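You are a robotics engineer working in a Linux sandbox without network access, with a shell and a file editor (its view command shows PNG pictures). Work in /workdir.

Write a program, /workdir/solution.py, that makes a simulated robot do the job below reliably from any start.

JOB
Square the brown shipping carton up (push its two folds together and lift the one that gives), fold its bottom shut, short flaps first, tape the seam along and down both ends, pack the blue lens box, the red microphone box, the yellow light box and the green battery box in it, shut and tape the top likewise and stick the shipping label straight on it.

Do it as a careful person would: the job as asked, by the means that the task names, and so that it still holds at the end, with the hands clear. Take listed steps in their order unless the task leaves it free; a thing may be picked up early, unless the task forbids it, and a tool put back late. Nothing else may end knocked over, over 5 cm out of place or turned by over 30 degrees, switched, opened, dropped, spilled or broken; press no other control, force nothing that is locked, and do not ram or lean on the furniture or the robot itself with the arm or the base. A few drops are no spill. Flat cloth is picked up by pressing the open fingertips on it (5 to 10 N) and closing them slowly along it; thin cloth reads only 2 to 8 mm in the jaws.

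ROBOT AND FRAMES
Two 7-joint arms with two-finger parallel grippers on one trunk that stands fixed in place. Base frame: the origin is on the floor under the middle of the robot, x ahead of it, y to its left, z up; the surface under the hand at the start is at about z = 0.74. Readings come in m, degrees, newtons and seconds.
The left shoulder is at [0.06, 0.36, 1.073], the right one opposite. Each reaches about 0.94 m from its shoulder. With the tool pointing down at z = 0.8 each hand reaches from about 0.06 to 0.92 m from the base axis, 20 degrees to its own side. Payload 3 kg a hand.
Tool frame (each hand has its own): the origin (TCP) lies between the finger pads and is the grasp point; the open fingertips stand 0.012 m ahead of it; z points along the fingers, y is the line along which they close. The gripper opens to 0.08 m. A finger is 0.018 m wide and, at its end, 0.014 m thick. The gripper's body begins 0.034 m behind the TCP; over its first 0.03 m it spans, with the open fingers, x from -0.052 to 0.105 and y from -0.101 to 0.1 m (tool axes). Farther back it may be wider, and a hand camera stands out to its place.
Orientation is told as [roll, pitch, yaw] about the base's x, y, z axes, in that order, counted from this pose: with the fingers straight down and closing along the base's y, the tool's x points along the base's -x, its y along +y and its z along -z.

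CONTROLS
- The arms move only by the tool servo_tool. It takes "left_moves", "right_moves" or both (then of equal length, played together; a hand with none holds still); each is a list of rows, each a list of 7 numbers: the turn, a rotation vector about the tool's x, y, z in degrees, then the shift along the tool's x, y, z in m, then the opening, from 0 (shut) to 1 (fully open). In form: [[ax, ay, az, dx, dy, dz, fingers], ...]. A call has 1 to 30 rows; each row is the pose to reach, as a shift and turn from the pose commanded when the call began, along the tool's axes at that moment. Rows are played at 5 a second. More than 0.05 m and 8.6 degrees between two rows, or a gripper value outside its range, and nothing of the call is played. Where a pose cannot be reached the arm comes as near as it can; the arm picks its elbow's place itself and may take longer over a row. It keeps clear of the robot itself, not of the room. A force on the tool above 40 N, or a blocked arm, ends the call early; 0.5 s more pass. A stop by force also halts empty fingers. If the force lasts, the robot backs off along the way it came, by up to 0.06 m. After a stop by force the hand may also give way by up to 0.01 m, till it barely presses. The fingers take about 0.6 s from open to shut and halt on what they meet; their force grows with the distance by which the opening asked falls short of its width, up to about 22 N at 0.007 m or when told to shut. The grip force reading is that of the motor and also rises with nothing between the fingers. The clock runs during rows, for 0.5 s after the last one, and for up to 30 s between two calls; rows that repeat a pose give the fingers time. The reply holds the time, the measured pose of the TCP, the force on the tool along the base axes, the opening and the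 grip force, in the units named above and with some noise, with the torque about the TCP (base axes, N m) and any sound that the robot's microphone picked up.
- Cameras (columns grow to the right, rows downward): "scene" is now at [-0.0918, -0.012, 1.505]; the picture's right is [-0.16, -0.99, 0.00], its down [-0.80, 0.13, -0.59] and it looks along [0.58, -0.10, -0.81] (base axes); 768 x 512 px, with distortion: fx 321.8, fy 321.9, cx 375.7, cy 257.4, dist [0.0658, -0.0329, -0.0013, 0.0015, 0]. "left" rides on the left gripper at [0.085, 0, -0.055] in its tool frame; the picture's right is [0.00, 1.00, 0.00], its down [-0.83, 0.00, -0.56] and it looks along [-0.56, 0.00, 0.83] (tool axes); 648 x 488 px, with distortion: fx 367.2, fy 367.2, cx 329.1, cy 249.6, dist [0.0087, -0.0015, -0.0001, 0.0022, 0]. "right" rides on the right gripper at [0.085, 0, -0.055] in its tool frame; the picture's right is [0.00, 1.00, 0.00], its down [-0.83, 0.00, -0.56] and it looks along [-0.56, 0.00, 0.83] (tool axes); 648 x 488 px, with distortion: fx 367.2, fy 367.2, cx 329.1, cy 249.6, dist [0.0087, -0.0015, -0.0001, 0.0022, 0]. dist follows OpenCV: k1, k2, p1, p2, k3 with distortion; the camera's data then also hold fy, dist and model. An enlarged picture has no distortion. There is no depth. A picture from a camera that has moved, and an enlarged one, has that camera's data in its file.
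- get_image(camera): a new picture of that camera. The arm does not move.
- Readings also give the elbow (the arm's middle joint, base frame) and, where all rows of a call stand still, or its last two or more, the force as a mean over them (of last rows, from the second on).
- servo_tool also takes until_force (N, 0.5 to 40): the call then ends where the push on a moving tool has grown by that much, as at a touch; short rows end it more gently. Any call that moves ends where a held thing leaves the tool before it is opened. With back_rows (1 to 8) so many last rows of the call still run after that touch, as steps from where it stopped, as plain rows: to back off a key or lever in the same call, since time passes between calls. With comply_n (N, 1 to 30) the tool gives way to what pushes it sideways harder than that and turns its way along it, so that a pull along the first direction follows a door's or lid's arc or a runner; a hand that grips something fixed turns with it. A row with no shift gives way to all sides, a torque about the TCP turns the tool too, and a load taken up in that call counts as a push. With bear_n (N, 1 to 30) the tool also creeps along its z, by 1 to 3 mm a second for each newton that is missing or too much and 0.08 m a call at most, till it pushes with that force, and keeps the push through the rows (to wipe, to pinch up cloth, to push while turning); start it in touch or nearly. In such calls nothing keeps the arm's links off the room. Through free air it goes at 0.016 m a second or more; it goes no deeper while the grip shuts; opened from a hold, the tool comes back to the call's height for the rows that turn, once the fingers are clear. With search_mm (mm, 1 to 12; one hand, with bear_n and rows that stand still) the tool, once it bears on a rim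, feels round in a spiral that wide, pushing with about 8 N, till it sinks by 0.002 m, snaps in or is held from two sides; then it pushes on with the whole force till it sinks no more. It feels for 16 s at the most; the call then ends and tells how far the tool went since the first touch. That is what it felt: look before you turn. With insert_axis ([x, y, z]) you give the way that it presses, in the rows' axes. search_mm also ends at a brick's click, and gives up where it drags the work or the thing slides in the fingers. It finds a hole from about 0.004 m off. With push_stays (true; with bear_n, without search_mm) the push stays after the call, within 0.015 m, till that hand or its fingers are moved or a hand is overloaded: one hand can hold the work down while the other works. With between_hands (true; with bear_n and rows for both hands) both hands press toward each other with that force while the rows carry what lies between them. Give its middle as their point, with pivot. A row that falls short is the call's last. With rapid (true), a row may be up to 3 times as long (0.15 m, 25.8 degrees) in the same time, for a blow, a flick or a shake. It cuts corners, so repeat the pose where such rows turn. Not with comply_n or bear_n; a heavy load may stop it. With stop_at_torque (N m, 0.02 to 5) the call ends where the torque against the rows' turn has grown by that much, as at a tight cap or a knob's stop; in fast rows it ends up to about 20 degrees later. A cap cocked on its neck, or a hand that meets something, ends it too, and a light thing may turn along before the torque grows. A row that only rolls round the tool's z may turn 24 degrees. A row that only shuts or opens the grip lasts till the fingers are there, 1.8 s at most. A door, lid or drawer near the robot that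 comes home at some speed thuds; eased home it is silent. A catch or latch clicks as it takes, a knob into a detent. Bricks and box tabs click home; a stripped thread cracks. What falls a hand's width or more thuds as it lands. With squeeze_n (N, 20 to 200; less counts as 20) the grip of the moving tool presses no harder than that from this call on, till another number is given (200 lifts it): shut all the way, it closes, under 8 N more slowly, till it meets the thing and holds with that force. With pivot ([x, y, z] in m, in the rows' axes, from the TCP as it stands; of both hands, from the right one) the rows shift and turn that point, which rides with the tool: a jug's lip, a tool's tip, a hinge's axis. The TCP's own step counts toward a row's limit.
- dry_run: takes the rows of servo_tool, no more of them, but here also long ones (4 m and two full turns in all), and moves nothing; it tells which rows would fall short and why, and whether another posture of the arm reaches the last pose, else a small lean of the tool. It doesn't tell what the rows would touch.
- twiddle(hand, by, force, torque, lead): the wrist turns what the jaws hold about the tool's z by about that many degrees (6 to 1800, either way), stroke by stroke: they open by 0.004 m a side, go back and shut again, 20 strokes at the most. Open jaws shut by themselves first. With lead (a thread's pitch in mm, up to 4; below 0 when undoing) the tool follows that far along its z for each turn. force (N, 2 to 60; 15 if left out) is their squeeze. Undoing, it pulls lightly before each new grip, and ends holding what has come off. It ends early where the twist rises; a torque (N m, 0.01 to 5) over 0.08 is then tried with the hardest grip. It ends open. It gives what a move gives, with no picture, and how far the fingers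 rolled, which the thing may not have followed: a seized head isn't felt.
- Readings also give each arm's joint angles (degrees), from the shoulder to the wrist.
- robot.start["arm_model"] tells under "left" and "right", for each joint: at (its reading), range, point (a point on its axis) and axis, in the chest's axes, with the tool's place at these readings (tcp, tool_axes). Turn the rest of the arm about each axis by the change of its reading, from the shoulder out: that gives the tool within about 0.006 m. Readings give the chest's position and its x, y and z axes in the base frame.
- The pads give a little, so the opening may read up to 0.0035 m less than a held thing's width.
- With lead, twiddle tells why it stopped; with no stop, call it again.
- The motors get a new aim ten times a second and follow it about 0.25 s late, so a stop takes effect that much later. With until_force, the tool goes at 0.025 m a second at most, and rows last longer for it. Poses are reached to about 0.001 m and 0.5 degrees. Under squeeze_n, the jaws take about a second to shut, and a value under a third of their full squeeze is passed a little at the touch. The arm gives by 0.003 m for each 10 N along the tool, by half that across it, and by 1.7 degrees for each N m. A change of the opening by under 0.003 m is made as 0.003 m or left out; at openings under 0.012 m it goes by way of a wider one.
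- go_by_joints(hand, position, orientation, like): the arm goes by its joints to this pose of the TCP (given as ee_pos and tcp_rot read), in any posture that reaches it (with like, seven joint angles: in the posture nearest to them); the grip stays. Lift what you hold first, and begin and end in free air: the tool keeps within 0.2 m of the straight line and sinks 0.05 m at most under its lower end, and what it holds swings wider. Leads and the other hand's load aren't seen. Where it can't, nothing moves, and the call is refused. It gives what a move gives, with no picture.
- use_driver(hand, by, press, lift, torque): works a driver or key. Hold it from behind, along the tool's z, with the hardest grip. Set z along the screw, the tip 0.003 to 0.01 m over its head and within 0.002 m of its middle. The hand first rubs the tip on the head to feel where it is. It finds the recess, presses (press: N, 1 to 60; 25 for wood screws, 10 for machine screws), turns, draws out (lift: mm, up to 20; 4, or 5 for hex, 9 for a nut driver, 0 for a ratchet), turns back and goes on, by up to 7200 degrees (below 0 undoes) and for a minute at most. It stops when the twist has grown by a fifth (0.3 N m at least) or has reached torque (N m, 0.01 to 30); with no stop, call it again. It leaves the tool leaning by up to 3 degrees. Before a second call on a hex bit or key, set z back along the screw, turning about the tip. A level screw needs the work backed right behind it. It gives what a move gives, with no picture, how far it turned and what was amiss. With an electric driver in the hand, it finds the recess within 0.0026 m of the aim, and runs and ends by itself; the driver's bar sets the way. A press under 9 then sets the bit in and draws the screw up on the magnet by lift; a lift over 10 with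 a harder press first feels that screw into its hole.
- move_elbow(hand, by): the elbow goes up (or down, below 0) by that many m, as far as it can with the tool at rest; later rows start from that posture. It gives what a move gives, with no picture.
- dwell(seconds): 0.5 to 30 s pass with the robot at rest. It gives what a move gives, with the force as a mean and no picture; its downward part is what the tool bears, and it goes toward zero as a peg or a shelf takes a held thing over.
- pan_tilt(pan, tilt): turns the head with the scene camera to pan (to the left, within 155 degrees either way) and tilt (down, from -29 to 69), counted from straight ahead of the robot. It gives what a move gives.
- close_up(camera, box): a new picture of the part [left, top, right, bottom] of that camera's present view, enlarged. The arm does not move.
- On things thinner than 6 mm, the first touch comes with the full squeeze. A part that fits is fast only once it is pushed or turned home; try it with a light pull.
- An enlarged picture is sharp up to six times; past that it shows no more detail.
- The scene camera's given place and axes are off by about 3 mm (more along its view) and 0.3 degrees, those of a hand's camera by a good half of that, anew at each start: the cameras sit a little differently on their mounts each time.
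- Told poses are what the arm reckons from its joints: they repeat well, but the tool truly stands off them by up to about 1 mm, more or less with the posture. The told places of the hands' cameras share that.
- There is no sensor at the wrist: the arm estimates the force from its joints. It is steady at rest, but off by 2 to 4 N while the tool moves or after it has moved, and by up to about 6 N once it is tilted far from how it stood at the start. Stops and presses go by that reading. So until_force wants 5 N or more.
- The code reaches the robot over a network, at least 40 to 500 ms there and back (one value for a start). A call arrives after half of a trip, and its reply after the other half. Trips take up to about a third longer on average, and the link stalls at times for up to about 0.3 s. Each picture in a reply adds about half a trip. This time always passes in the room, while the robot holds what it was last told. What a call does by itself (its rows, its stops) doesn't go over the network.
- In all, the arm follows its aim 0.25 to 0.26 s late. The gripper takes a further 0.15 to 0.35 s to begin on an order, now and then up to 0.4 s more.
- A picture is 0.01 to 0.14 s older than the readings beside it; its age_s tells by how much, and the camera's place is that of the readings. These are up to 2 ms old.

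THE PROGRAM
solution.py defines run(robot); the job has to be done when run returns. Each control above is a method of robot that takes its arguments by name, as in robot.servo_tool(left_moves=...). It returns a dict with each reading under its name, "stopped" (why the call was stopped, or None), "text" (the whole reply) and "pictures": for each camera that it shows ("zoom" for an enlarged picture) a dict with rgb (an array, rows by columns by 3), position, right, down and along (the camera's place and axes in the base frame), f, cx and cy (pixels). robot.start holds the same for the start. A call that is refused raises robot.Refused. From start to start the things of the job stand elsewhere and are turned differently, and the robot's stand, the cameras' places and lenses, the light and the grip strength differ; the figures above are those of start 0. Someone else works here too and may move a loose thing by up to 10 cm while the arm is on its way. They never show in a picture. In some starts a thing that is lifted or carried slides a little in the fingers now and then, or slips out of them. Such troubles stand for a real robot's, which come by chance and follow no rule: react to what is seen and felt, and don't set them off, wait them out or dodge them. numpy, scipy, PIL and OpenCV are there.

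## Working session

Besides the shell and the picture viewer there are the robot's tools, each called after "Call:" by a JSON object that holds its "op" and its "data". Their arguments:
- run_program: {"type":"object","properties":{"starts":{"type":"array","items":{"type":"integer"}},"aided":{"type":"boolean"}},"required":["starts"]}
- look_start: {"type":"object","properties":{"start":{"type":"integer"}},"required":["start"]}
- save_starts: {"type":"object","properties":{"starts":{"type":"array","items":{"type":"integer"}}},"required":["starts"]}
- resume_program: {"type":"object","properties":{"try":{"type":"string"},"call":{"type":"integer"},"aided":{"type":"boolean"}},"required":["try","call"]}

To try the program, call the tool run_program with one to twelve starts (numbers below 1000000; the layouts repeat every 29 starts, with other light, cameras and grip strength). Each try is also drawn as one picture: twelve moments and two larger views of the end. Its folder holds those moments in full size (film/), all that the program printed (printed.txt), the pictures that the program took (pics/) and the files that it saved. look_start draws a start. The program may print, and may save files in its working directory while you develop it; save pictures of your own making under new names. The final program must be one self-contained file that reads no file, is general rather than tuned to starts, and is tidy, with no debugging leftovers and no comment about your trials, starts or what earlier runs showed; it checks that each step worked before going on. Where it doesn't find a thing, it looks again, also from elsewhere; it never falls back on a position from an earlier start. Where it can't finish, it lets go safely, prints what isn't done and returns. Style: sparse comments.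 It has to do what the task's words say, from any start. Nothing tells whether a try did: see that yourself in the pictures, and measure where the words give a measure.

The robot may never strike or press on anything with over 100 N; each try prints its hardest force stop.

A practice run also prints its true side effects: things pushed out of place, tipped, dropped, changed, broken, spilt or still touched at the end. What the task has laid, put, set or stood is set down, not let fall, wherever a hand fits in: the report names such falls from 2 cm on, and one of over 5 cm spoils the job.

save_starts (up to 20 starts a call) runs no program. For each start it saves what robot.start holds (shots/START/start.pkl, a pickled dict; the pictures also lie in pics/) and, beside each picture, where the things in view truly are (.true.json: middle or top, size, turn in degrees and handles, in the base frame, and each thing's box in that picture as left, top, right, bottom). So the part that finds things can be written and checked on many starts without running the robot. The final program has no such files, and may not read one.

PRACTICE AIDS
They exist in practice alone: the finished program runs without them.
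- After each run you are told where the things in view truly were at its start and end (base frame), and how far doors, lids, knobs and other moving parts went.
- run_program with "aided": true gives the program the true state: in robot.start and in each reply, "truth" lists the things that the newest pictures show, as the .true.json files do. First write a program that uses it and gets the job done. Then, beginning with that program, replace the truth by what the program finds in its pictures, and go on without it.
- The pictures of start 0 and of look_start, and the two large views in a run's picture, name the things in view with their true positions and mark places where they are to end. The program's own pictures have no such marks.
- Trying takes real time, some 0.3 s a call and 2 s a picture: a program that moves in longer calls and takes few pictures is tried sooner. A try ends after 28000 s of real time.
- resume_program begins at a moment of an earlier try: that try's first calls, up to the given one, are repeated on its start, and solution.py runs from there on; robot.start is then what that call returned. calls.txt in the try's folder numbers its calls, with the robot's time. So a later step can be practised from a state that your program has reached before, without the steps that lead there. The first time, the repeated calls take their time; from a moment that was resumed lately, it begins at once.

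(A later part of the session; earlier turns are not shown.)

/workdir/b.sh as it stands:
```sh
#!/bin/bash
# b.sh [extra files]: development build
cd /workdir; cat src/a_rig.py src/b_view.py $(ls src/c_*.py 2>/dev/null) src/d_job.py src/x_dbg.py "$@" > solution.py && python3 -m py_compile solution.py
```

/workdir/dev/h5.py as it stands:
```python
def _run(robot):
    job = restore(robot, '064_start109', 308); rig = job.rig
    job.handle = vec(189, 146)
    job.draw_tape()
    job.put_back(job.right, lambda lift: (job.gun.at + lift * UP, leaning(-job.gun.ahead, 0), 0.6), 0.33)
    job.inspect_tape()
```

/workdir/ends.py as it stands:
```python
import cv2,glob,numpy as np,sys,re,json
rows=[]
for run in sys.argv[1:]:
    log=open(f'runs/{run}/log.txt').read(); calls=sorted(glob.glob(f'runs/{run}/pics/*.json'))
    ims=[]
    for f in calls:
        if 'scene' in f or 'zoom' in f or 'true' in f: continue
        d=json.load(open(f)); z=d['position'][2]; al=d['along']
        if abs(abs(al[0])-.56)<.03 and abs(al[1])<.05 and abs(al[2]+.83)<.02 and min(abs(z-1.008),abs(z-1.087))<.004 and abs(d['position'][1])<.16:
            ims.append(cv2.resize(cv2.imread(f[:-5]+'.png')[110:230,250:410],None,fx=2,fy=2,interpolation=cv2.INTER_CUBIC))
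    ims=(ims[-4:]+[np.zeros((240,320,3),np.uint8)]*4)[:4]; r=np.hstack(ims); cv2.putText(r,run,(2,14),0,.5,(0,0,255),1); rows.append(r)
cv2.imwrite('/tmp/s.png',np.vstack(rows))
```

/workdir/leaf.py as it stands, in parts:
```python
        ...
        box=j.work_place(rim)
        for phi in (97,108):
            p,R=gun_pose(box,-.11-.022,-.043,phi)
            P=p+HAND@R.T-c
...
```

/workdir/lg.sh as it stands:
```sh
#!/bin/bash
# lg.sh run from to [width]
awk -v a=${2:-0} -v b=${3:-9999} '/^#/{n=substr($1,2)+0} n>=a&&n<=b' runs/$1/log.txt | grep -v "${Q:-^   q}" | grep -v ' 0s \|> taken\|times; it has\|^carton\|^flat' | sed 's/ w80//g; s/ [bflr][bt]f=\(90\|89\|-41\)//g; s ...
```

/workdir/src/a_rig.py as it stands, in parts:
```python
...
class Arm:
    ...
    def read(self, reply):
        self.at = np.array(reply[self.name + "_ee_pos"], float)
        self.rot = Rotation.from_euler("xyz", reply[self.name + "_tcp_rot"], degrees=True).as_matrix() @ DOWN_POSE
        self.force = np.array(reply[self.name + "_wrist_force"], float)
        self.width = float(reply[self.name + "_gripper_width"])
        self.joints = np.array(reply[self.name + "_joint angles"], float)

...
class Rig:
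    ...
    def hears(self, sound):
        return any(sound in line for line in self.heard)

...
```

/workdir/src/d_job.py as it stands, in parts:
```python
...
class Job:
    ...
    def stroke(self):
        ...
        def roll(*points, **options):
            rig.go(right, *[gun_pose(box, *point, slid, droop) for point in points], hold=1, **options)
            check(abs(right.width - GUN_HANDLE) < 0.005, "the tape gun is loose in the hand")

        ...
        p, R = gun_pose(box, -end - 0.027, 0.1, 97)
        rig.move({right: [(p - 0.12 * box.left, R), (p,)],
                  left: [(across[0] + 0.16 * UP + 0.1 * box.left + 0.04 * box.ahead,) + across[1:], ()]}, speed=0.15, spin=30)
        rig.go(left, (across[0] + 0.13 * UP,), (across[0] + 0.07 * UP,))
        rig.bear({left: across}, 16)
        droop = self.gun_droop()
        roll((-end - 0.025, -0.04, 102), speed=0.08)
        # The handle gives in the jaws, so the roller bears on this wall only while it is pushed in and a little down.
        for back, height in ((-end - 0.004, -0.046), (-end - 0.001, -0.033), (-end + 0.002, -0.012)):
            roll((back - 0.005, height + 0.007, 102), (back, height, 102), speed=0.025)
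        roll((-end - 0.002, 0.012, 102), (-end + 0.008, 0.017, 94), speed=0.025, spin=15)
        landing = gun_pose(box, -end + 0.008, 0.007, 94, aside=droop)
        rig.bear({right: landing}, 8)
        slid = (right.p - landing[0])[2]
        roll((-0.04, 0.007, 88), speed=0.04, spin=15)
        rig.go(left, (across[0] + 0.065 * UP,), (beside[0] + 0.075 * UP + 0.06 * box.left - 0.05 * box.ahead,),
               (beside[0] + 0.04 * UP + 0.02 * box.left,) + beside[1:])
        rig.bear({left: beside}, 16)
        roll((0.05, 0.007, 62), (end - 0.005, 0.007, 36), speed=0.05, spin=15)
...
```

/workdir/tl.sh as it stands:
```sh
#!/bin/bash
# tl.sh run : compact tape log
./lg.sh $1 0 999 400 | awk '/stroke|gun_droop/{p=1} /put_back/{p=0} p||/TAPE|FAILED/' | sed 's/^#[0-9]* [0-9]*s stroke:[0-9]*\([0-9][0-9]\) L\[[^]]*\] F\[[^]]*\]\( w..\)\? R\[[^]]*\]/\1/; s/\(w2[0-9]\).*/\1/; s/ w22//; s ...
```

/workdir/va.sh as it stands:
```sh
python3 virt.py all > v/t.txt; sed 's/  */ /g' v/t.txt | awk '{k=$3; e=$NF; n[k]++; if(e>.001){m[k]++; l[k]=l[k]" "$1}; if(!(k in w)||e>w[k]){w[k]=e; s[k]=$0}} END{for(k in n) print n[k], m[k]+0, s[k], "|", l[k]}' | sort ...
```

View /tmp/s.png

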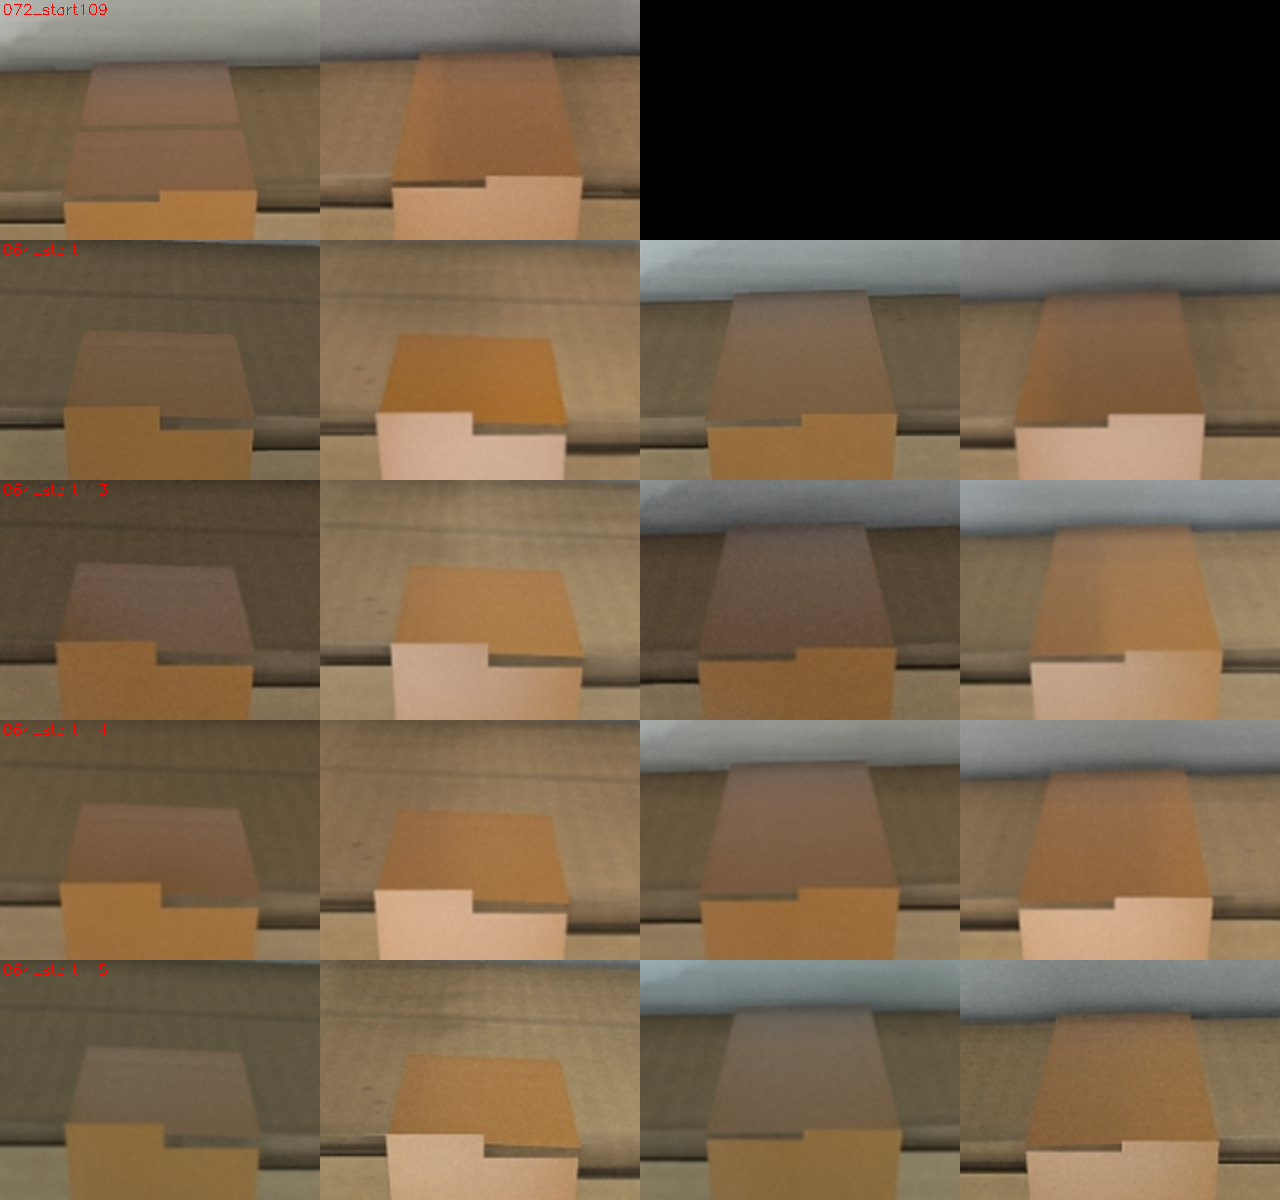

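```bash
cd /workdir && python3 - <<'E'
def sub(f,a,b):
    s=open(f).read(); assert s.count(a)==1,(f,a,s.count(a)); open(f,'w').write(s.replace(a,b))
J='src/d_job.py'
sub(J,'''        for back, height in ((-end - 0.004, -0.046), (-end - 0.001, -0.033), (-end + 0.002, -0.012)):
            roll((back - 0.005, height + 0.007, 102), (back, height, 102), speed=0.025)
''','''        for back, height in ((-end - 0.003, -0.045), (-end - 0.001, -0.032), (-end + 0.001, -0.012)):
            rig.heard.clear()
            for more in (0.0, 0.004, 0.008):
                roll((back + more - 0.006, height + 0.007, 102), (back + more, height + more / 4, 102), speed=0.025)
                if rig.hears("rip"):
                    break
''')
E
./b.sh dev/h5.py
```

```text
(no output)
```

Call:
{"op": "resume_program", "data": {"try": "064_start109", "call": 307, "aided": true}}

```text
start 109: the program ran to its end; ended at 713 s after 45 calls; force stops 0; side effects: none; picture: runs/073_start109/film.png
truly, at the start (base frame, m): brown shipping carton middle [0.5, 0.129, 0.742], turned -86.0 degrees; blue lens box middle [0.594, 0.415, 0.766], turned -89.0 degrees; brown shipping carton inside top [0.456, 0.126, 0.823], turned -86.0 degrees; red microphone box middle [0.562, 0.329, 0.76], turned -5.0 degrees; yellow light box middle [0.461, 0.425, 0.759], turned 0.0 degrees; green battery box middle [0.439, 0.336, 0.758], turned -8.0 degrees; shipping label middle [0.538, -0.367, 0.825], turned -93.0 degrees; shallow goods tray middle [0.513, 0.378, 0.747], turned -93.0 degrees; brown shipping carton back wall middle [0.512, -0.031, 0.751], turned to 178.0 degrees (shut 90.0, open 0.0); brown shipping carton back top flap middle [0.603, -0.024, 0.751], turned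 to 0.0 degrees (shut 90.0, open 0.0); brown shipping carton back bottom flap middle [0.421, -0.037, 0.751], turned to 0.0 degrees (shut 90.0, open 0.0); brown shipping carton front top flap middle [0.592, 0.135, 0.742], turned to 0.0 degrees (shut 90.0, open 0.0); brown shipping carton left wall middle [0.498, 0.159, 0.748], turned to 2.0 degrees (shut 90.0, open 0.0); brown shipping carton left top flap middle [0.585, 0.165, 0.748], turned to 0.0 degrees (shut 90.0, open 0.0); brown shipping carton front bottom flap middle [0.409, 0.122, 0.742], turned to 0.0 degrees (shut 90.0, open 0.0); brown shipping carton left bottom flap middle [0.411, 0.153, 0.748], turned to 0.0 degrees (shut 90.0, open 0.0)
truly, at the end (base frame, m): brown shipping carton middle [0.548, 0.122, 0.792], turned 0.0 degrees; brown shipping carton front top flap middle [0.548, 0.082, 0.843], turned to 90.2 degrees (shut 90.0, open 0.0); brown shipping carton back top flap middle [0.551, -0.001, 0.843], turned to 90.1 degrees (shut 90.0, open 0.0); brown shipping carton back wall middle [0.552, -0.041, 0.792], turned to 91.2 degrees (shut 90.0, open 0.0); red tape gun middle [0.492, -0.242, 0.779], turned -4.0 degrees; brown shipping carton left top flap middle [0.479, 0.041, 0.839], turned to 89.9 degrees (shut 90.0, open 0.0); brown shipping carton right top flap middle [0.621, 0.04, 0.839], turned to 89.9 degrees (shut 90.0, open 0.0); brown shipping carton right wall middle [0.662, 0.041, 0.792], turned to 88.8 degrees (shut 90.0, open 0.0); brown shipping carton left wall middle [0.438, 0.04, 0.792], turned to 88.8 degrees (shut 90.0, open 0.0); brown shipping carton back bottom flap middle [0.551, -0.001, 0.742], turned to 90.0 degrees (shut 90.0, open 0.0); shallow goods tray middle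 [0.513, 0.378, 0.747], turned -93.0 degrees; packing tool board middle [0.482, -0.301, 0.745], turned -93.0 degrees; carton leaflet middle [0.875, 0.167, 0.873], turned -81.0 degrees
truly, parts that move: brown shipping carton back wall turns from 90 (shut) to 0 (open) degrees: 178 at the start, 91.2 to 178 on the way, 91.2 at the end; brown shipping carton back top flap turns from 90 (shut) to 0 (open) degrees: 0 at the start, 0 to 90.3 on the way, 90.1 at the end; brown shipping carton back bottom flap turns from 90 (shut) to 0 (open) degrees: 0 at the start, 0 to 90 on the way, 90 at the end; brown shipping carton front top flap turns from 90 (shut) to 0 (open) degrees: 0 at the start, 0 to 90.3 on the way, 90.2 at the end; brown shipping carton left wall turns from 90 (shut) to 0 (open) degrees: 2 at the start, 2 to 88.8 on the way, 88.8 at the end; brown shipping carton left top flap turns from 90 (shut) to 0 (open) degrees: 0 at the start, 0 to 90 on the way, 89.9 at the end; brown shipping carton front bottom flap turns from 90 (shut) to 0 (open) degrees: 0 at the start, 0 to 90 on the way, 90 at the end; brown shipping carton left bottom flap turns from 90 (shut) to 0 (open) degrees: 0 at the start, 0 to 0 on the way, 0 at the end
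```

```bash
cd /workdir && ./tl.sh 073_start109
```

```text
50 F[1,3,-6] 53 F[2,2,-6] GUN [207. 156.] 55 F[2,4,-4] 60 F[6,3,-2] w23 60 F[6,3,-4] w24 <R 60 F[6,3,-5] w23 <R 60 F[6,4,-4] w24 <R 63 F[4,3,-4] 65 F[2,3,7] <R 67 F[4,4,6] <RR 68 F[1,2,7] 70 F[1,3,7] 70 F[2,3,6] 71 F[3,4,3] w23 <RR 71 F[3,3,-1] <RR 73 F[2,3,-4] 74 F[1,2,-6] w23 <RRsnapR 77 F[1,4,-6] w23 77 F[-1,3,-6] w23 <snap 80 F[1,3,-6] 81 F[1,3,-5] OK
 
```

```bash
cd /workdir
sed -i 's/(97,108)/(102,)/; s/-.11-.022/-.11-.025/' leaf.py; python3 leaf.py; bash va.sh | awk '{print $1,$2,$3,$5,$9,$10,$12,$13,$17,$19,$20,$21}'; ./b.sh
```

```text
0 ? | 1 [62, 54] | 2 ? | 3 [116, 80] | 4 [60, 24] | 5 [224, 188] | 6 [85, 49] | 7 [47, 43] | 8 [49, 16] | 9 [100, 85] | 10 [80, 44] | 11 [75, 39] | 12 [53, 49] | 13 ? | 14 [83, 47] | 15 [54, 51] | 16 [94, 58] | 17 [55, 23] | 18 [64, 61] | 19 ? | 20 [65, 33] | 21 [164, 128] | 22 [104, 68] | 23 [71, 52] | 24 ? | 25 ? | 26 [40, 34] | 27 [40, 34] | 28 [85, 61] | 2 0 20 fold_top:291 L50/q4 R53/q2 0.016 j7-fore2 0.0002   
2 0 20 fold_top:292 L55/q4 R55/q7 0.012 j7-fore2 0.0000   
1 0 1 open_up:195 L2/q4 R18/q4 0.205 fore2-j7 0.0002   
1 0 14 pack:487 L2/q4 R999/q0 0.481 fore2-fore2 0.0000   
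2 0 1 pack:488 L2/q4 R999/q0 0.414 fore2-fore2 0.0001   
2 0 1 pick:357 L2/q4 R999/q0 0.467 fore2-fore2 0.0002   
5 0 3 seek:62 R[12,-3,6,130,26,49,-88] m R999/q0 gap 0 0.0002 | 
3 0 1 seek:64 L2/q4 R999/q0 0.446 fore2-fore2 0.0002   
4 0 18 stand_up:214 L53/q2 R1/q4 0.420 hand-hand 0.0002   
2 0 18 stroke:454 L1/q4 R999/q0 0.026 hand-hand 0.0002   
3 0 20 stroke:459 L999/q0 R2/q4 0.142 wrist-hand 0.0002   
2 0 20 stroke:460 L999/q0 R2/q4 0.173 hand-hand 0.0002   
```

Call:
{"op": "run_program", "data": {"starts": [116,117,120,122,124,133,136,138], "aided": true}}

```text
start 116: the program ran to its end; ended at 704 s after 362 calls; force stops 0; side effects: none; picture: runs/074_start116/film.png
truly, at the start (base frame, m): brown shipping carton middle [0.461, 0.018, 0.742], turned -109.0 degrees; blue lens box middle [0.522, 0.32, 0.766], turned -88.0 degrees; brown shipping carton inside top [0.419, 0.032, 0.824], turned -109.0 degrees; red microphone box middle [0.494, 0.233, 0.76], turned -4.0 degrees; yellow light box middle [0.389, 0.326, 0.759], turned 1.0 degrees; green battery box middle [0.37, 0.237, 0.758], turned -7.0 degrees; shipping label middle [0.492, -0.463, 0.825], turned -92.0 degrees; brown shipping carton back wall middle [0.41, -0.134, 0.751], turned to 178.0 degrees (shut 90.0, open 0.0); brown shipping carton back bottom flap middle [0.324, -0.104, 0.751], turned to 0.0 degrees (shut 90.0, open 0.0); brown shipping carton left wall middle [0.471, 0.046, 0.748], turned to 2.0 degrees (shut 90.0, open 0.0); shallow goods tray middle [0.443, 0.281, 0.747], turned -92.0 degrees; brown shipping carton back top flap middle [0.497, -0.163, 0.752], turned to -0.2 degrees (shut 90.0, open 0.0); brown shipping carton front bottom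 flap middle [0.375, 0.047, 0.742], turned to 0.0 degrees (shut 90.0, open 0.0); brown shipping carton left bottom flap middle [0.388, 0.074, 0.748], turned to 0.0 degrees (shut 90.0, open 0.0); brown shipping carton front top flap middle [0.548, -0.011, 0.742], turned to 0.0 degrees (shut 90.0, open 0.0); brown shipping carton left top flap middle [0.554, 0.018, 0.749], turned to 0.0 degrees (shut 90.0, open 0.0)
truly, at the end (base frame, m): brown shipping carton middle [0.492, 0.137, 0.792], turned 0.0 degrees; blue lens box middle [0.42, 0.066, 0.769], turned 176.0 degrees; brown shipping carton inside top [0.491, 0.055, 0.748], turned 0.0 degrees; red microphone box middle [0.497, 0.052, 0.759], turned -90.0 degrees; yellow light box middle [0.496, 0.083, 0.79], turned -90.0 degrees; green battery box middle [0.493, 0.012, 0.789], turned -1.0 degrees; shipping label middle [0.465, 0.016, 0.845], turned -90.0 degrees; brown shipping carton back top flap middle [0.495, 0.014, 0.843], turned to 90.1 degrees (shut 90.0, open 0.0); brown shipping carton front top flap middle [0.491, 0.096, 0.843], turned to 90.2 degrees (shut 90.0, open 0.0); brown shipping carton back wall middle [0.495, -0.027, 0.792], turned to 91.3 degrees (shut 90.0, open 0.0); brown shipping carton right top flap middle [0.564, 0.054, 0.839], turned to 89.9 degrees (shut 90.0, open 0.0); brown shipping carton left top flap middle [0.422, 0.056, 0.839], turned to 89.9 degrees (shut 90.0, open 0.0); shallow goods tray middle [0.443, 0.281, 0.747], turned -92.0 degrees; brown shipping carton right wall middle [0.605, 0.055, 0.792], turned to 88.7 degrees (shut 90.0, open 0.0); brown shipping carton left wall middle [0.381, 0.055, 0.792], turned to 88.7 degrees (shut 90.0, open 0.0); brown shipping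 carton back bottom flap middle [0.495, 0.014, 0.742], turned to 90.0 degrees (shut 90.0, open 0.0)
truly, parts that move: brown shipping carton back wall turns from 90 (shut) to 0 (open) degrees: 178 at the start, 45 to 178 on the way, 91.3 at the end; brown shipping carton back bottom flap turns from 90 (shut) to 0 (open) degrees: 0 at the start, 0 to 90.4 on the way, 90 at the end; brown shipping carton left wall turns from 90 (shut) to 0 (open) degrees: 2 at the start, 2 to 135 on the way, 88.7 at the end; brown shipping carton back top flap turns from 90 (shut) to 0 (open) degrees: -0.2 at the start, -83.6 to 90.3 on the way, 90.1 at the end; brown shipping carton front bottom flap turns from 90 (shut) to 0 (open) degrees: 0 at the start, 0 to 90.4 on the way, 90 at the end; brown shipping carton left bottom flap turns from 90 (shut) to 0 (open) degrees: 0 at the start, 0 to 172 on the way, 89.7 at the end; brown shipping carton front top flap turns from 90 (shut) to 0 (open) degrees: 0 at the start, -82.9 to 90.3 on the way, 90.2 at the end; brown shipping carton left top flap turns from 90 (shut) to 0 (open) degrees: 0 at the start, 0 to 111.4 on the way, 89.9 at the end
failed: stopped in row 1 (left hand): the held thing left the tool; the commanded pose is now the measured one
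failed: stopped in row 4 (left hand): the held thing left the tool; the commanded pose is now the measured one
The carton is packed, taped and labelled.

start 117: the program ran to its end; ended at 753 s after 329 calls; force stops 0; side effects: none; picture: runs/074_start117/film.png
truly, at the start (base frame, m): brown shipping carton middle [0.439, 0.19, 0.742], turned -83.0 degrees; blue lens box middle [0.508, 0.487, 0.766], turned -86.0 degrees; brown shipping carton inside top [0.394, 0.185, 0.823], turned -83.0 degrees; red microphone box middle [0.482, 0.399, 0.76], turned -2.0 degrees; yellow light box middle [0.375, 0.489, 0.759], turned 3.0 degrees; green battery box middle [0.358, 0.399, 0.758], turned -5.0 degrees; shipping label middle [0.5, -0.297, 0.825], turned -90.0 degrees; brown shipping carton back top flap middle [0.549, 0.042, 0.751], turned to 0.0 degrees (shut 90.0, open 0.0); carton leaflet middle [0.784, 0.087, 0.873], turned -70.0 degrees; brown shipping carton back wall middle [0.458, 0.031, 0.751], turned to 178.0 degrees (shut 90.0, open 0.0); brown shipping carton front top flap middle [0.529, 0.201, 0.742], turned to 0.0 degrees (shut 90.0, open 0.0); red tape gun middle [0.44, -0.173, 0.779], turned 0.0 degrees; brown shipping carton left top flap middle [0.522, 0.231, 0.748], turned to 0.0 degrees (shut 90.0, open 0.0); brown shipping carton back bottom flap middle [0.367, 0.02, 0.751], turned to 0.0 degrees (shut 90.0, open 0.0); shallow goods tray middle [0.43, 0.445, 0.747], turned -90.0 degrees; brown shipping carton left wall middle [0.435, 0.22, 0.748], turned to 2.0 degrees (shut 90.0, open 0.0)
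truly, at the end (base frame, m): brown shipping carton middle [0.455, 0.158, 0.792], turned 0.0 degrees; blue lens box middle [0.384, 0.091, 0.769], turned 176.0 degrees; brown shipping carton inside top [0.455, 0.077, 0.748], turned 0.0 degrees; red microphone box middle [0.462, 0.077, 0.759], turned -90.0 degrees; yellow light box middle [0.46, 0.108, 0.79], turned -89.0 degrees; green battery box middle [0.459, 0.039, 0.789], turned 1.0 degrees; shipping label middle [0.432, 0.036, 0.845], turned -90.0 degrees; brown shipping carton front top flap middle [0.455, 0.118, 0.843], turned to 90.2 degrees (shut 90.0, open 0.0); brown shipping carton back top flap middle [0.458, 0.035, 0.843], turned to 90.1 degrees (shut 90.0, open 0.0); red tape gun middle [0.444, -0.172, 0.779], turned -1.0 degrees; brown shipping carton back wall middle [0.458, -0.005, 0.792], turned to 91.2 degrees (shut 90.0, open 0.0); brown shipping carton right top flap middle [0.528, 0.076, 0.839], turned to 89.9 degrees (shut 90.0, open 0.0); brown shipping carton left top flap middle [0.385, 0.077, 0.839], turned to 89.9 degrees (shut 90.0, open 0.0); packing tool board middle [0.44, -0.235, 0.745], turned -90.0 degrees; label feeder middle [0.526, -0.297, 0.787], turned -90.0 degrees; brown shipping carton right wall middle [0.569, 0.076, 0.792], turned to 88.8 degrees (shut 90.0, open 0.0)
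truly, parts that move: brown shipping carton back top flap turns from 90 (shut) to 0 (open) degrees: 0 at the start, -83.5 to 90.3 on the way, 90.1 at the end; brown shipping carton back wall turns from 90 (shut) to 0 (open) degrees: 178 at the start, 45 to 178 on the way, 91.2 at the end; brown shipping carton front top flap turns from 90 (shut) to 0 (open) degrees: 0 at the start, -84 to 90.3 on the way, 90.2 at the end; brown shipping carton left top flap turns from 90 (shut) to 0 (open) degrees: 0 at the start, 0 to 113.1 on the way, 89.9 at the end; brown shipping carton back bottom flap turns from 90 (shut) to 0 (open) degrees: 0 at the start, 0 to 90.4 on the way, 90 at the end; brown shipping carton left wall turns from 90 (shut) to 0 (open) degrees: 2 at the start, 2 to 135 on the way, 88.8 at the end; brown shipping carton right bottom flap turns from 90 (shut) to 0 (open) degrees: -0 at the start, -0 to 172 on the way, 90 at the end; brown shipping carton right top flap turns from 90 (shut) to 0 (open) degrees: -0 at the start, -0 to 111.8 on the way, 89.9 at the end
The carton is packed, taped and labelled.

start 120: the program ran to its end; ended at 766 s after 351 calls; force stops 0; side effects: none; picture: runs/074_start120/film.png
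truly, at the start (base frame, m): brown shipping carton middle [0.462, 0.079, 0.742], turned -87.0 degrees; blue lens box middle [0.517, 0.377, 0.766], turned -86.0 degrees; brown shipping carton inside top [0.417, 0.077, 0.823], turned -87.0 degrees; red microphone box middle [0.49, 0.289, 0.76], turned -2.0 degrees; yellow light box middle [0.384, 0.38, 0.759], turned 3.0 degrees; green battery box middle [0.366, 0.29, 0.758], turned -5.0 degrees; shipping label middle [0.504, -0.407, 0.825], turned -90.0 degrees; carton leaflet middle [0.792, -0.007, 0.873], turned -91.0 degrees; shallow goods tray middle [0.438, 0.336, 0.747], turned -90.0 degrees; brown shipping carton back top flap middle [0.561, -0.076, 0.751], turned to 0.0 degrees (shut 90.0, open 0.0); brown shipping carton back wall middle [0.47, -0.08, 0.751], turned to 178.0 degrees (shut 90.0, open 0.0); red tape gun middle [0.445, -0.282, 0.779], turned 0.0 degrees; brown shipping carton left top flap middle [0.548, 0.114, 0.748], turned to 0.0 degrees (shut 90.0, open 0.0); brown shipping carton front top flap middle [0.553, 0.084, 0.742], turned to 0.0 degrees (shut 90.0, open 0.0); brown shipping carton left wall middle [0.46, 0.109, 0.748], turned to 2.0 degrees (shut 90.0, open 0.0); label feeder middle [0.53, -0.407, 0.787], turned -90.0 degrees
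truly, at the end (base frame, m): brown shipping carton middle [0.467, 0.153, 0.792], turned 0.0 degrees; blue lens box middle [0.395, 0.083, 0.769], turned 178.0 degrees; brown shipping carton inside top [0.467, 0.071, 0.748], turned 0.0 degrees; red microphone box middle [0.473, 0.071, 0.759], turned -89.0 degrees; yellow light box middle [0.47, 0.101, 0.79], turned -89.0 degrees; green battery box middle [0.47, 0.033, 0.789], turned 1.0 degrees; shipping label middle [0.442, 0.032, 0.845], turned -90.0 degrees; brown shipping carton back top flap middle [0.47, 0.03, 0.843], turned to 90.1 degrees (shut 90.0, open 0.0); brown shipping carton front top flap middle [0.467, 0.113, 0.843], turned to 90.2 degrees (shut 90.0, open 0.0); brown shipping carton back wall middle [0.47, -0.01, 0.792], turned to 91.2 degrees (shut 90.0, open 0.0); brown shipping carton right top flap middle [0.539, 0.07, 0.839], turned to 89.9 degrees (shut 90.0, open 0.0); brown shipping carton left top flap middle [0.397, 0.072, 0.839], turned to 89.9 degrees (shut 90.0, open 0.0); shallow goods tray middle [0.438, 0.336, 0.747], turned -90.0 degrees; red tape gun middle [0.447, -0.282, 0.779], turned 0.0 degrees; brown shipping carton right wall middle [0.58, 0.071, 0.792], turned to 88.8 degrees (shut 90.0, open 0.0); brown shipping carton front bottom flap middle [0.467, 0.113, 0.742], turned to 90.0 degrees (shut 90.0, open 0.0)
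truly, parts that move: brown shipping carton back top flap turns from 90 (shut) to 0 (open) degrees: 0 at the start, -83.2 to 90.3 on the way, 90.1 at the end; brown shipping carton back wall turns from 90 (shut) to 0 (open) degrees: 178 at the start, 45 to 178 on the way, 91.2 at the end; brown shipping carton left top flap turns from 90 (shut) to 0 (open) degrees: 0 at the start, 0 to 112.4 on the way, 89.9 at the end; brown shipping carton front top flap turns from 90 (shut) to 0 (open) degrees: 0 at the start, -83.6 to 90.3 on the way, 90.2 at the end; brown shipping carton left wall turns from 90 (shut) to 0 (open) degrees: 2 at the start, 2 to 135 on the way, 88.8 at the end; brown shipping carton right top flap turns from 90 (shut) to 0 (open) degrees: -0 at the start, -0 to 111.7 on the way, 89.9 at the end; brown shipping carton right bottom flap turns from 90 (shut) to 0 (open) degrees: -0 at the start, -0 to 172 on the way, 89.9 at the end; brown shipping carton left bottom flap turns from 90 (shut) to 0 (open) degrees: 0 at the start, 0 to 172 on the way, 89.7 at the end
failed: the tape gun was not found
failed: stopped in row 5 (left hand): the held thing left the tool; the commanded pose is now the measured one
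The carton is packed, taped and labelled.

start 122: the program ran to its end; ended at 726 s after 325 calls; force stops 0; side effects: none; picture: runs/074_start122/film.png
truly, at the start (base frame, m): blue lens box middle [0.547, 0.285, 0.766], turned -89.0 degrees; brown shipping carton inside top [0.364, -0.004, 0.823], turned -92.0 degrees; red microphone box middle [0.517, 0.198, 0.76], turned -5.0 degrees; yellow light box middle [0.414, 0.293, 0.759], turned 0.0 degrees; green battery box middle [0.393, 0.204, 0.758], turned -8.0 degrees; shipping label middle [0.5, -0.498, 0.825], turned -93.0 degrees; brown shipping carton back top flap middle [0.494, -0.169, 0.751], turned to 0.0 degrees (shut 90.0, open 0.0); red tape gun middle [0.446, -0.371, 0.779], turned -3.0 degrees; shallow goods tray middle [0.467, 0.247, 0.747], turned -93.0 degrees; brown shipping carton back wall middle [0.402, -0.165, 0.751], turned to 178.0 degrees (shut 90.0, open 0.0); brown shipping carton front top flap middle [0.5, -0.009, 0.742], turned to 0.0 degrees (shut 90.0, open 0.0); brown shipping carton left top flap middle [0.497, 0.021, 0.748], turned to 0.0 degrees (shut 90.0, open 0.0); carton leaflet middle [0.836, 0.024, 0.873], turned -88.0 degrees; label feeder middle [0.526, -0.499, 0.787], turned -93.0 degrees; packing tool board middle [0.443, -0.433, 0.745], turned -93.0 degrees; brown shipping carton back bottom flap middle [0.311, -0.162, 0.751], turned to 0.0 degrees (shut 90.0, open 0.0)
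truly, at the end (base frame, m): brown shipping carton middle [0.51, 0.103, 0.792], turned 0.0 degrees; blue lens box middle [0.439, 0.032, 0.769], turned 177.0 degrees; brown shipping carton inside top [0.51, 0.022, 0.748], turned 0.0 degrees; red microphone box middle [0.517, 0.02, 0.759], turned -89.0 degrees; yellow light box middle [0.514, 0.052, 0.79], turned -89.0 degrees; green battery box middle [0.513, -0.018, 0.789], turned 1.0 degrees; shipping label middle [0.486, -0.018, 0.846], turned -89.0 degrees; brown shipping carton front top flap middle [0.51, 0.063, 0.843], turned to 90.2 degrees (shut 90.0, open 0.0); brown shipping carton back top flap middle [0.513, -0.02, 0.843], turned to 90.1 degrees (shut 90.0, open 0.0); brown shipping carton back wall middle [0.513, -0.06, 0.792], turned to 91.2 degrees (shut 90.0, open 0.0); brown shipping carton left top flap middle [0.44, 0.022, 0.839], turned to 89.9 degrees (shut 90.0, open 0.0); brown shipping carton right top flap middle [0.583, 0.021, 0.839], turned to 89.9 degrees (shut 90.0, open 0.0); shallow goods tray middle [0.467, 0.247, 0.747], turned -93.0 degrees; brown shipping carton right wall middle [0.623, 0.022, 0.792], turned to 88.8 degrees (shut 90.0, open 0.0); brown shipping carton left wall middle [0.4, 0.021, 0.792], turned to 88.8 degrees (shut 90.0, open 0.0); brown shipping carton front bottom flap middle [0.51, 0.063, 0.742], turned to 90.0 degrees (shut 90.0, open 0.0)
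truly, parts that move: brown shipping carton back top flap turns from 90 (shut) to 0 (open) degrees: 0 at the start, -83 to 90.3 on the way, 90.1 at the end; brown shipping carton back wall turns from 90 (shut) to 0 (open) degrees: 178 at the start, 45 to 178 on the way, 91.2 at the end; brown shipping carton front top flap turns from 90 (shut) to 0 (open) degrees: 0 at the start, -83.1 to 90.3 on the way, 90.2 at the end; brown shipping carton left top flap turns from 90 (shut) to 0 (open) degrees: 0 at the start, 0 to 110.3 on the way, 89.9 at the end; brown shipping carton back bottom flap turns from 90 (shut) to 0 (open) degrees: 0 at the start, 0 to 90.4 on the way, 90 at the end; brown shipping carton left wall turns from 90 (shut) to 0 (open) degrees: 2 at the start, 2 to 135 on the way, 88.8 at the end; brown shipping carton right top flap turns from 90 (shut) to 0 (open) degrees: -0 at the start, -0 to 112.2 on the way, 89.9 at the end; brown shipping carton right wall turns from 90 (shut) to 0 (open) degrees: 2 at the start, 2 to 135 on the way, 88.8 at the end
The carton is packed, taped and labelled.

start 124: the program ran to its end; ended at 657 s after 329 calls; force stops 0; side effects: none; picture: runs/074_start124/film.png
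truly, at the start (base frame, m): brown shipping carton middle [0.442, 0.21, 0.742], turned -87.0 degrees; blue lens box middle [0.519, 0.481, 0.766], turned -86.0 degrees; brown shipping carton inside top [0.398, 0.208, 0.823], turned -87.0 degrees; red microphone box middle [0.493, 0.393, 0.76], turned -2.0 degrees; yellow light box middle [0.386, 0.482, 0.759], turned 3.0 degrees; green battery box middle [0.369, 0.392, 0.758], turned -5.0 degrees; shipping label middle [0.516, -0.303, 0.825], turned -90.0 degrees; brown shipping carton back wall middle [0.45, 0.051, 0.751], turned to 178.0 degrees (shut 90.0, open 0.0); brown shipping carton back bottom flap middle [0.358, 0.046, 0.751], turned to 0.0 degrees (shut 90.0, open 0.0); brown shipping carton back top flap middle [0.541, 0.055, 0.751], turned to 0.0 degrees (shut 90.0, open 0.0); brown shipping carton front bottom flap middle [0.351, 0.206, 0.742], turned to 0.0 degrees (shut 90.0, open 0.0); brown shipping carton left wall middle [0.441, 0.24, 0.748], turned to 2.0 degrees (shut 90.0, open 0.0); brown shipping carton left bottom flap middle [0.354, 0.236, 0.748], turned to 0.0 degrees (shut 90.0, open 0.0); shallow goods tray middle [0.441, 0.438, 0.747], turned -90.0 degrees; brown shipping carton front top flap middle [0.533, 0.215, 0.742], turned to 0.0 degrees (shut 90.0, open 0.0); red tape gun middle [0.454, -0.179, 0.779], turned 0.0 degrees
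truly, at the end (base frame, m): brown shipping carton middle [0.473, 0.152, 0.792], turned 0.0 degrees; blue lens box middle [0.402, 0.083, 0.769], turned 177.0 degrees; brown shipping carton inside top [0.473, 0.07, 0.748], turned 0.0 degrees; red microphone box middle [0.479, 0.07, 0.759], turned -90.0 degrees; yellow light box middle [0.477, 0.101, 0.79], turned -90.0 degrees; green battery box middle [0.476, 0.032, 0.789], turned 1.0 degrees; shipping label middle [0.448, 0.031, 0.845], turned -90.0 degrees; brown shipping carton back top flap middle [0.476, 0.029, 0.843], turned to 90.1 degrees (shut 90.0, open 0.0); brown shipping carton front top flap middle [0.473, 0.111, 0.843], turned to 90.2 degrees (shut 90.0, open 0.0); red tape gun middle [0.458, -0.178, 0.779], turned 1.0 degrees; brown shipping carton back wall middle [0.476, -0.012, 0.792], turned to 91.3 degrees (shut 90.0, open 0.0); brown shipping carton right top flap middle [0.546, 0.069, 0.839], turned to 89.9 degrees (shut 90.0, open 0.0); brown shipping carton left top flap middle [0.404, 0.071, 0.839], turned to 89.9 degrees (shut 90.0, open 0.0); packing tool board middle [0.456, -0.242, 0.745], turned -90.0 degrees; label feeder middle [0.542, -0.303, 0.787], turned -90.0 degrees; brown shipping carton right wall middle [0.587, 0.07, 0.792], turned to 88.7 degrees (shut 90.0, open 0.0)
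truly, parts that move: brown shipping carton back wall turns from 90 (shut) to 0 (open) degrees: 178 at the start, 45 to 178 on the way, 91.3 at the end; brown shipping carton back bottom flap turns from 90 (shut) to 0 (open) degrees: 0 at the start, 0 to 90.4 on the way, 90 at the end; brown shipping carton back top flap turns from 90 (shut) to 0 (open) degrees: 0 at the start, -83.1 to 90.3 on the way, 90.1 at the end; brown shipping carton front bottom flap turns from 90 (shut) to 0 (open) degrees: 0 at the start, 0 to 90.4 on the way, 90 at the end; brown shipping carton left wall turns from 90 (shut) to 0 (open) degrees: 2 at the start, 2 to 135 on the way, 88.7 at the end; brown shipping carton left bottom flap turns from 90 (shut) to 0 (open) degrees: 0 at the start, 0 to 172 on the way, 89.7 at the end; brown shipping carton front top flap turns from 90 (shut) to 0 (open) degrees: 0 at the start, -84 to 90.3 on the way, 90.2 at the end; brown shipping carton left top flap turns from 90 (shut) to 0 (open) degrees: 0 at the start, 0 to 111.2 on the way, 89.9 at the end
The carton is packed, taped and labelled.

start 133: the program ran to its end; ended at 656 s after 323 calls; force stops 0; side effects: none; picture: runs/074_start133/film.png
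truly, at the start (base frame, m): brown shipping carton middle [0.557, 0.113, 0.742], turned -99.0 degrees; blue lens box middle [0.612, 0.415, 0.766], turned -86.0 degrees; brown shipping carton inside top [0.513, 0.12, 0.823], turned -99.0 degrees; red microphone box middle [0.586, 0.327, 0.76], turned -2.0 degrees; yellow light box middle [0.479, 0.417, 0.759], turned 3.0 degrees; green battery box middle [0.462, 0.327, 0.758], turned -5.0 degrees; shipping label middle [0.603, -0.369, 0.825], turned -90.0 degrees; brown shipping carton back bottom flap middle [0.443, -0.031, 0.751], turned to 0.0 degrees (shut 90.0, open 0.0); shallow goods tray middle [0.534, 0.373, 0.747], turned -90.0 degrees; brown shipping carton back wall middle [0.533, -0.045, 0.751], turned to 178.0 degrees (shut 90.0, open 0.0); brown shipping carton left bottom flap middle [0.476, 0.156, 0.748], turned to 0.0 degrees (shut 90.0, open 0.0); brown shipping carton front bottom flap middle [0.467, 0.127, 0.742], turned to 0.0 degrees (shut 90.0, open 0.0); red tape gun middle [0.542, -0.244, 0.779], turned 0.0 degrees; brown shipping carton back top flap middle [0.624, -0.059, 0.751], turned to 0.0 degrees (shut 90.0, open 0.0); brown shipping carton left wall middle [0.562, 0.143, 0.748], turned to 2.0 degrees (shut 90.0, open 0.0); brown shipping carton front top flap middle [0.648, 0.099, 0.742], turned to 0.0 degrees (shut 90.0, open 0.0)
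truly, at the end (base frame, m): brown shipping carton middle [0.542, 0.124, 0.792], turned -1.0 degrees; blue lens box middle [0.47, 0.054, 0.769], turned 177.0 degrees; brown shipping carton inside top [0.541, 0.042, 0.748], turned -1.0 degrees; red microphone box middle [0.548, 0.04, 0.759], turned -90.0 degrees; yellow light box middle [0.545, 0.071, 0.79], turned -90.0 degrees; green battery box middle [0.544, 0.004, 0.789], turned 1.0 degrees; shipping label middle [0.516, 0.005, 0.845], turned -91.0 degrees; brown shipping carton back top flap middle [0.544, 0.001, 0.843], turned to 90.1 degrees (shut 90.0, open 0.0); brown shipping carton front top flap middle [0.542, 0.083, 0.843], turned to 90.2 degrees (shut 90.0, open 0.0); brown shipping carton back wall middle [0.544, -0.04, 0.792], turned to 91.3 degrees (shut 90.0, open 0.0); red tape gun middle [0.544, -0.246, 0.779], turned 0.0 degrees; brown shipping carton right top flap middle [0.614, 0.04, 0.839], turned to 89.9 degrees (shut 90.0, open 0.0); brown shipping carton left top flap middle [0.472, 0.043, 0.839], turned to 89.9 degrees (shut 90.0, open 0.0); shallow goods tray middle [0.534, 0.373, 0.747], turned -90.0 degrees; brown shipping carton right wall middle [0.655, 0.041, 0.792], turned to 88.7 degrees (shut 90.0, open 0.0); brown shipping carton back bottom flap middle [0.544, 0.001, 0.742], turned to 90.0 degrees (shut 90.0, open 0.0)
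truly, parts that move: brown shipping carton back bottom flap turns from 90 (shut) to 0 (open) degrees: 0 at the start, 0 to 90.4 on the way, 90 at the end; brown shipping carton back wall turns from 90 (shut) to 0 (open) degrees: 178 at the start, 45 to 178 on the way, 91.3 at the end; brown shipping carton left bottom flap turns from 90 (shut) to 0 (open) degrees: 0 at the start, 0 to 172 on the way, 89.7 at the end; brown shipping carton front bottom flap turns from 90 (shut) to 0 (open) degrees: 0 at the start, 0 to 90.4 on the way, 90 at the end; brown shipping carton back top flap turns from 90 (shut) to 0 (open) degrees: 0 at the start, -83.4 to 90.3 on the way, 90.1 at the end; brown shipping carton left wall turns from 90 (shut) to 0 (open) degrees: 2 at the start, 2 to 135 on the way, 88.7 at the end; brown shipping carton front top flap turns from 90 (shut) to 0 (open) degrees: 0 at the start, -83 to 90.3 on the way, 90.2 at the end; brown shipping carton right wall turns from 90 (shut) to 0 (open) degrees: 2 at the start, 2 to 135 on the way, 88.7 at the end
The carton is packed, taped and labelled.

start 136: the program ran to its end; ended at 743 s after 345 calls; force stops 0; side effects: none; picture: runs/074_start136/film.png
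truly, at the start (base frame, m): brown shipping carton middle [0.49, -0.016, 0.742], turned -76.0 degrees; blue lens box middle [0.568, 0.277, 0.766], turned -88.0 degrees; brown shipping carton inside top [0.447, -0.027, 0.823], turned -76.0 degrees; red microphone box middle [0.538, 0.19, 0.76], turned -4.0 degrees; yellow light box middle [0.435, 0.284, 0.759], turned 1.0 degrees; green battery box middle [0.414, 0.195, 0.758], turned -7.0 degrees; shipping label middle [0.53, -0.506, 0.825], turned -92.0 degrees; shallow goods tray middle [0.488, 0.238, 0.747], turned -92.0 degrees; brown shipping carton back wall middle [0.528, -0.172, 0.751], turned to 178.0 degrees (shut 90.0, open 0.0); brown shipping carton back top flap middle [0.617, -0.15, 0.751], turned to 0.0 degrees (shut 90.0, open 0.0); brown shipping carton back bottom flap middle [0.44, -0.194, 0.751], turned to 0.0 degrees (shut 90.0, open 0.0); brown shipping carton left top flap middle [0.568, 0.034, 0.748], turned to 0.0 degrees (shut 90.0, open 0.0); brown shipping carton front top flap middle [0.579, 0.005, 0.742], turned to 0.0 degrees (shut 90.0, open 0.0); red tape gun middle [0.474, -0.38, 0.779], turned -2.0 degrees; brown shipping carton left wall middle [0.483, 0.013, 0.748], turned to 2.0 degrees (shut 90.0, open 0.0); brown shipping carton front bottom flap middle [0.401, -0.038, 0.742], turned to 0.0 degrees (shut 90.0, open 0.0)
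truly, at the end (base frame, m): brown shipping carton middle [0.526, 0.093, 0.792], turned -1.0 degrees; blue lens box middle [0.453, 0.023, 0.769], turned 177.0 degrees; brown shipping carton inside top [0.525, 0.011, 0.748], turned -1.0 degrees; red microphone box middle [0.531, 0.008, 0.759], turned -91.0 degrees; yellow light box middle [0.53, 0.036, 0.79], turned -91.0 degrees; green battery box middle [0.526, -0.03, 0.789], turned -1.0 degrees; shipping label middle [0.498, -0.027, 0.845], turned -91.0 degrees; brown shipping carton back top flap middle [0.528, -0.03, 0.843], turned to 90.1 degrees (shut 90.0, open 0.0); brown shipping carton front top flap middle [0.525, 0.052, 0.843], turned to 90.2 degrees (shut 90.0, open 0.0); brown shipping carton back wall middle [0.527, -0.071, 0.792], turned to 91.2 degrees (shut 90.0, open 0.0); brown shipping carton right top flap middle [0.598, 0.01, 0.839], turned to 89.9 degrees (shut 90.0, open 0.0); brown shipping carton left top flap middle [0.455, 0.013, 0.839], turned to 89.9 degrees (shut 90.0, open 0.0); shallow goods tray middle [0.488, 0.238, 0.747], turned -92.0 degrees; brown shipping carton right wall middle [0.638, 0.01, 0.792], turned to 88.8 degrees (shut 90.0, open 0.0); red tape gun middle [0.479, -0.382, 0.779], turned -2.0 degrees; brown shipping carton back bottom flap middle [0.528, -0.03, 0.742], turned to 90.0 degrees (shut 90.0, open 0.0)
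truly, parts that move: brown shipping carton back wall turns from 90 (shut) to 0 (open) degrees: 178 at the start, 45 to 178 on the way, 91.2 at the end; brown shipping carton back top flap turns from 90 (shut) to 0 (open) degrees: 0 at the start, -83.8 to 90.3 on the way, 90.1 at the end; brown shipping carton back bottom flap turns from 90 (shut) to 0 (open) degrees: 0 at the start, 0 to 90.4 on the way, 90 at the end; brown shipping carton left top flap turns from 90 (shut) to 0 (open) degrees: 0 at the start, 0 to 110.3 on the way, 89.9 at the end; brown shipping carton front top flap turns from 90 (shut) to 0 (open) degrees: 0 at the start, -82.1 to 90.3 on the way, 90.2 at the end; brown shipping carton left wall turns from 90 (shut) to 0 (open) degrees: 2 at the start, 2 to 135 on the way, 88.8 at the end; brown shipping carton front bottom flap turns from 90 (shut) to 0 (open) degrees: 0 at the start, 0 to 90.4 on the way, 90 at the end; brown shipping carton right bottom flap turns from 90 (shut) to 0 (open) degrees: -0 at the start, -0 to 172 on the way, 89.9 at the end
failed: the tape gun was not found
failed: stopped in row 5 (left hand): the held thing left the tool; the commanded pose is now the measured one
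The carton is packed, taped and labelled.

start 138: the program ran to its end; ended at 711 s after 325 calls; force stops 0; side effects: none; picture: runs/074_start138/film.png
truly, at the start (base frame, m): brown shipping carton middle [0.5, 0.129, 0.742], turned -86.0 degrees; blue lens box middle [0.594, 0.415, 0.766], turned -89.0 degrees; brown shipping carton inside top [0.456, 0.126, 0.823], turned -86.0 degrees; red microphone box middle [0.562, 0.329, 0.76], turned -5.0 degrees; yellow light box middle [0.461, 0.425, 0.759], turned 0.0 degrees; green battery box middle [0.439, 0.336, 0.758], turned -8.0 degrees; shipping label middle [0.538, -0.367, 0.825], turned -93.0 degrees; brown shipping carton back wall middle [0.512, -0.031, 0.751], turned to 178.0 degrees (shut 90.0, open 0.0); brown shipping carton back bottom flap middle [0.421, -0.037, 0.751], turned to 0.0 degrees (shut 90.0, open 0.0); red tape gun middle [0.486, -0.239, 0.779], turned -3.0 degrees; brown shipping carton back top flap middle [0.603, -0.024, 0.751], turned to 0.0 degrees (shut 90.0, open 0.0); shallow goods tray middle [0.513, 0.378, 0.747], turned -93.0 degrees; brown shipping carton front bottom flap middle [0.409, 0.122, 0.742], turned to 0.0 degrees (shut 90.0, open 0.0); brown shipping carton left wall middle [0.498, 0.159, 0.748], turned to 2.0 degrees (shut 90.0, open 0.0); brown shipping carton left bottom flap middle [0.411, 0.153, 0.748], turned to 0.0 degrees (shut 90.0, open 0.0); packing tool board middle [0.482, -0.301, 0.745], turned -93.0 degrees
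truly, at the end (base frame, m): brown shipping carton middle [0.547, 0.12, 0.792], turned -1.0 degrees; blue lens box middle [0.475, 0.052, 0.769], turned 176.0 degrees; brown shipping carton inside top [0.546, 0.039, 0.748], turned -1.0 degrees; red microphone box middle [0.552, 0.038, 0.759], turned -90.0 degrees; yellow light box middle [0.55, 0.07, 0.79], turned -90.0 degrees; green battery box middle [0.549, 0.001, 0.789], turned 0.0 degrees; shipping label middle [0.521, -0.001, 0.845], turned -90.0 degrees; brown shipping carton back top flap middle [0.549, -0.003, 0.843], turned to 90.1 degrees (shut 90.0, open 0.0); brown shipping carton front top flap middle [0.547, 0.08, 0.843], turned to 90.2 degrees (shut 90.0, open 0.0); brown shipping carton back wall middle [0.548, -0.043, 0.792], turned to 91.2 degrees (shut 90.0, open 0.0); red tape gun middle [0.489, -0.238, 0.779], turned -4.0 degrees; brown shipping carton right top flap middle [0.619, 0.037, 0.839], turned to 89.9 degrees (shut 90.0, open 0.0); brown shipping carton left top flap middle [0.477, 0.04, 0.839], turned to 89.9 degrees (shut 90.0, open 0.0); brown shipping carton right wall middle [0.66, 0.037, 0.792], turned to 88.8 degrees (shut 90.0, open 0.0); brown shipping carton back bottom flap middle [0.549, -0.003, 0.742], turned to 90.0 degrees (shut 90.0, open 0.0); brown shipping carton front bottom flap middle [0.547, 0.08, 0.742], turned to 90.0 degrees (shut 90.0, open 0.0)
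truly, parts that move: brown shipping carton back wall turns from 90 (shut) to 0 (open) degrees: 178 at the start, 45 to 178 on the way, 91.2 at the end; brown shipping carton back bottom flap turns from 90 (shut) to 0 (open) degrees: 0 at the start, 0 to 90.4 on the way, 90 at the end; brown shipping carton back top flap turns from 90 (shut) to 0 (open) degrees: 0 at the start, -83.5 to 90.3 on the way, 90.1 at the end; brown shipping carton front bottom flap turns from 90 (shut) to 0 (open) degrees: 0 at the start, 0 to 90.4 on the way, 90 at the end; brown shipping carton left wall turns from 90 (shut) to 0 (open) degrees: 2 at the start, 2 to 135 on the way, 88.8 at the end; brown shipping carton left bottom flap turns from 90 (shut) to 0 (open) degrees: 0 at the start, 0 to 172 on the way, 89.7 at the end; brown shipping carton right wall turns from 90 (shut) to 0 (open) degrees: 2 at the start, 2 to 135 on the way, 88.8 at the end; brown shipping carton right bottom flap turns from 90 (shut) to 0 (open) degrees: -0 at the start, -0 to 172 on the way, 89.7 at the end
The carton is packed, taped and labelled.
```

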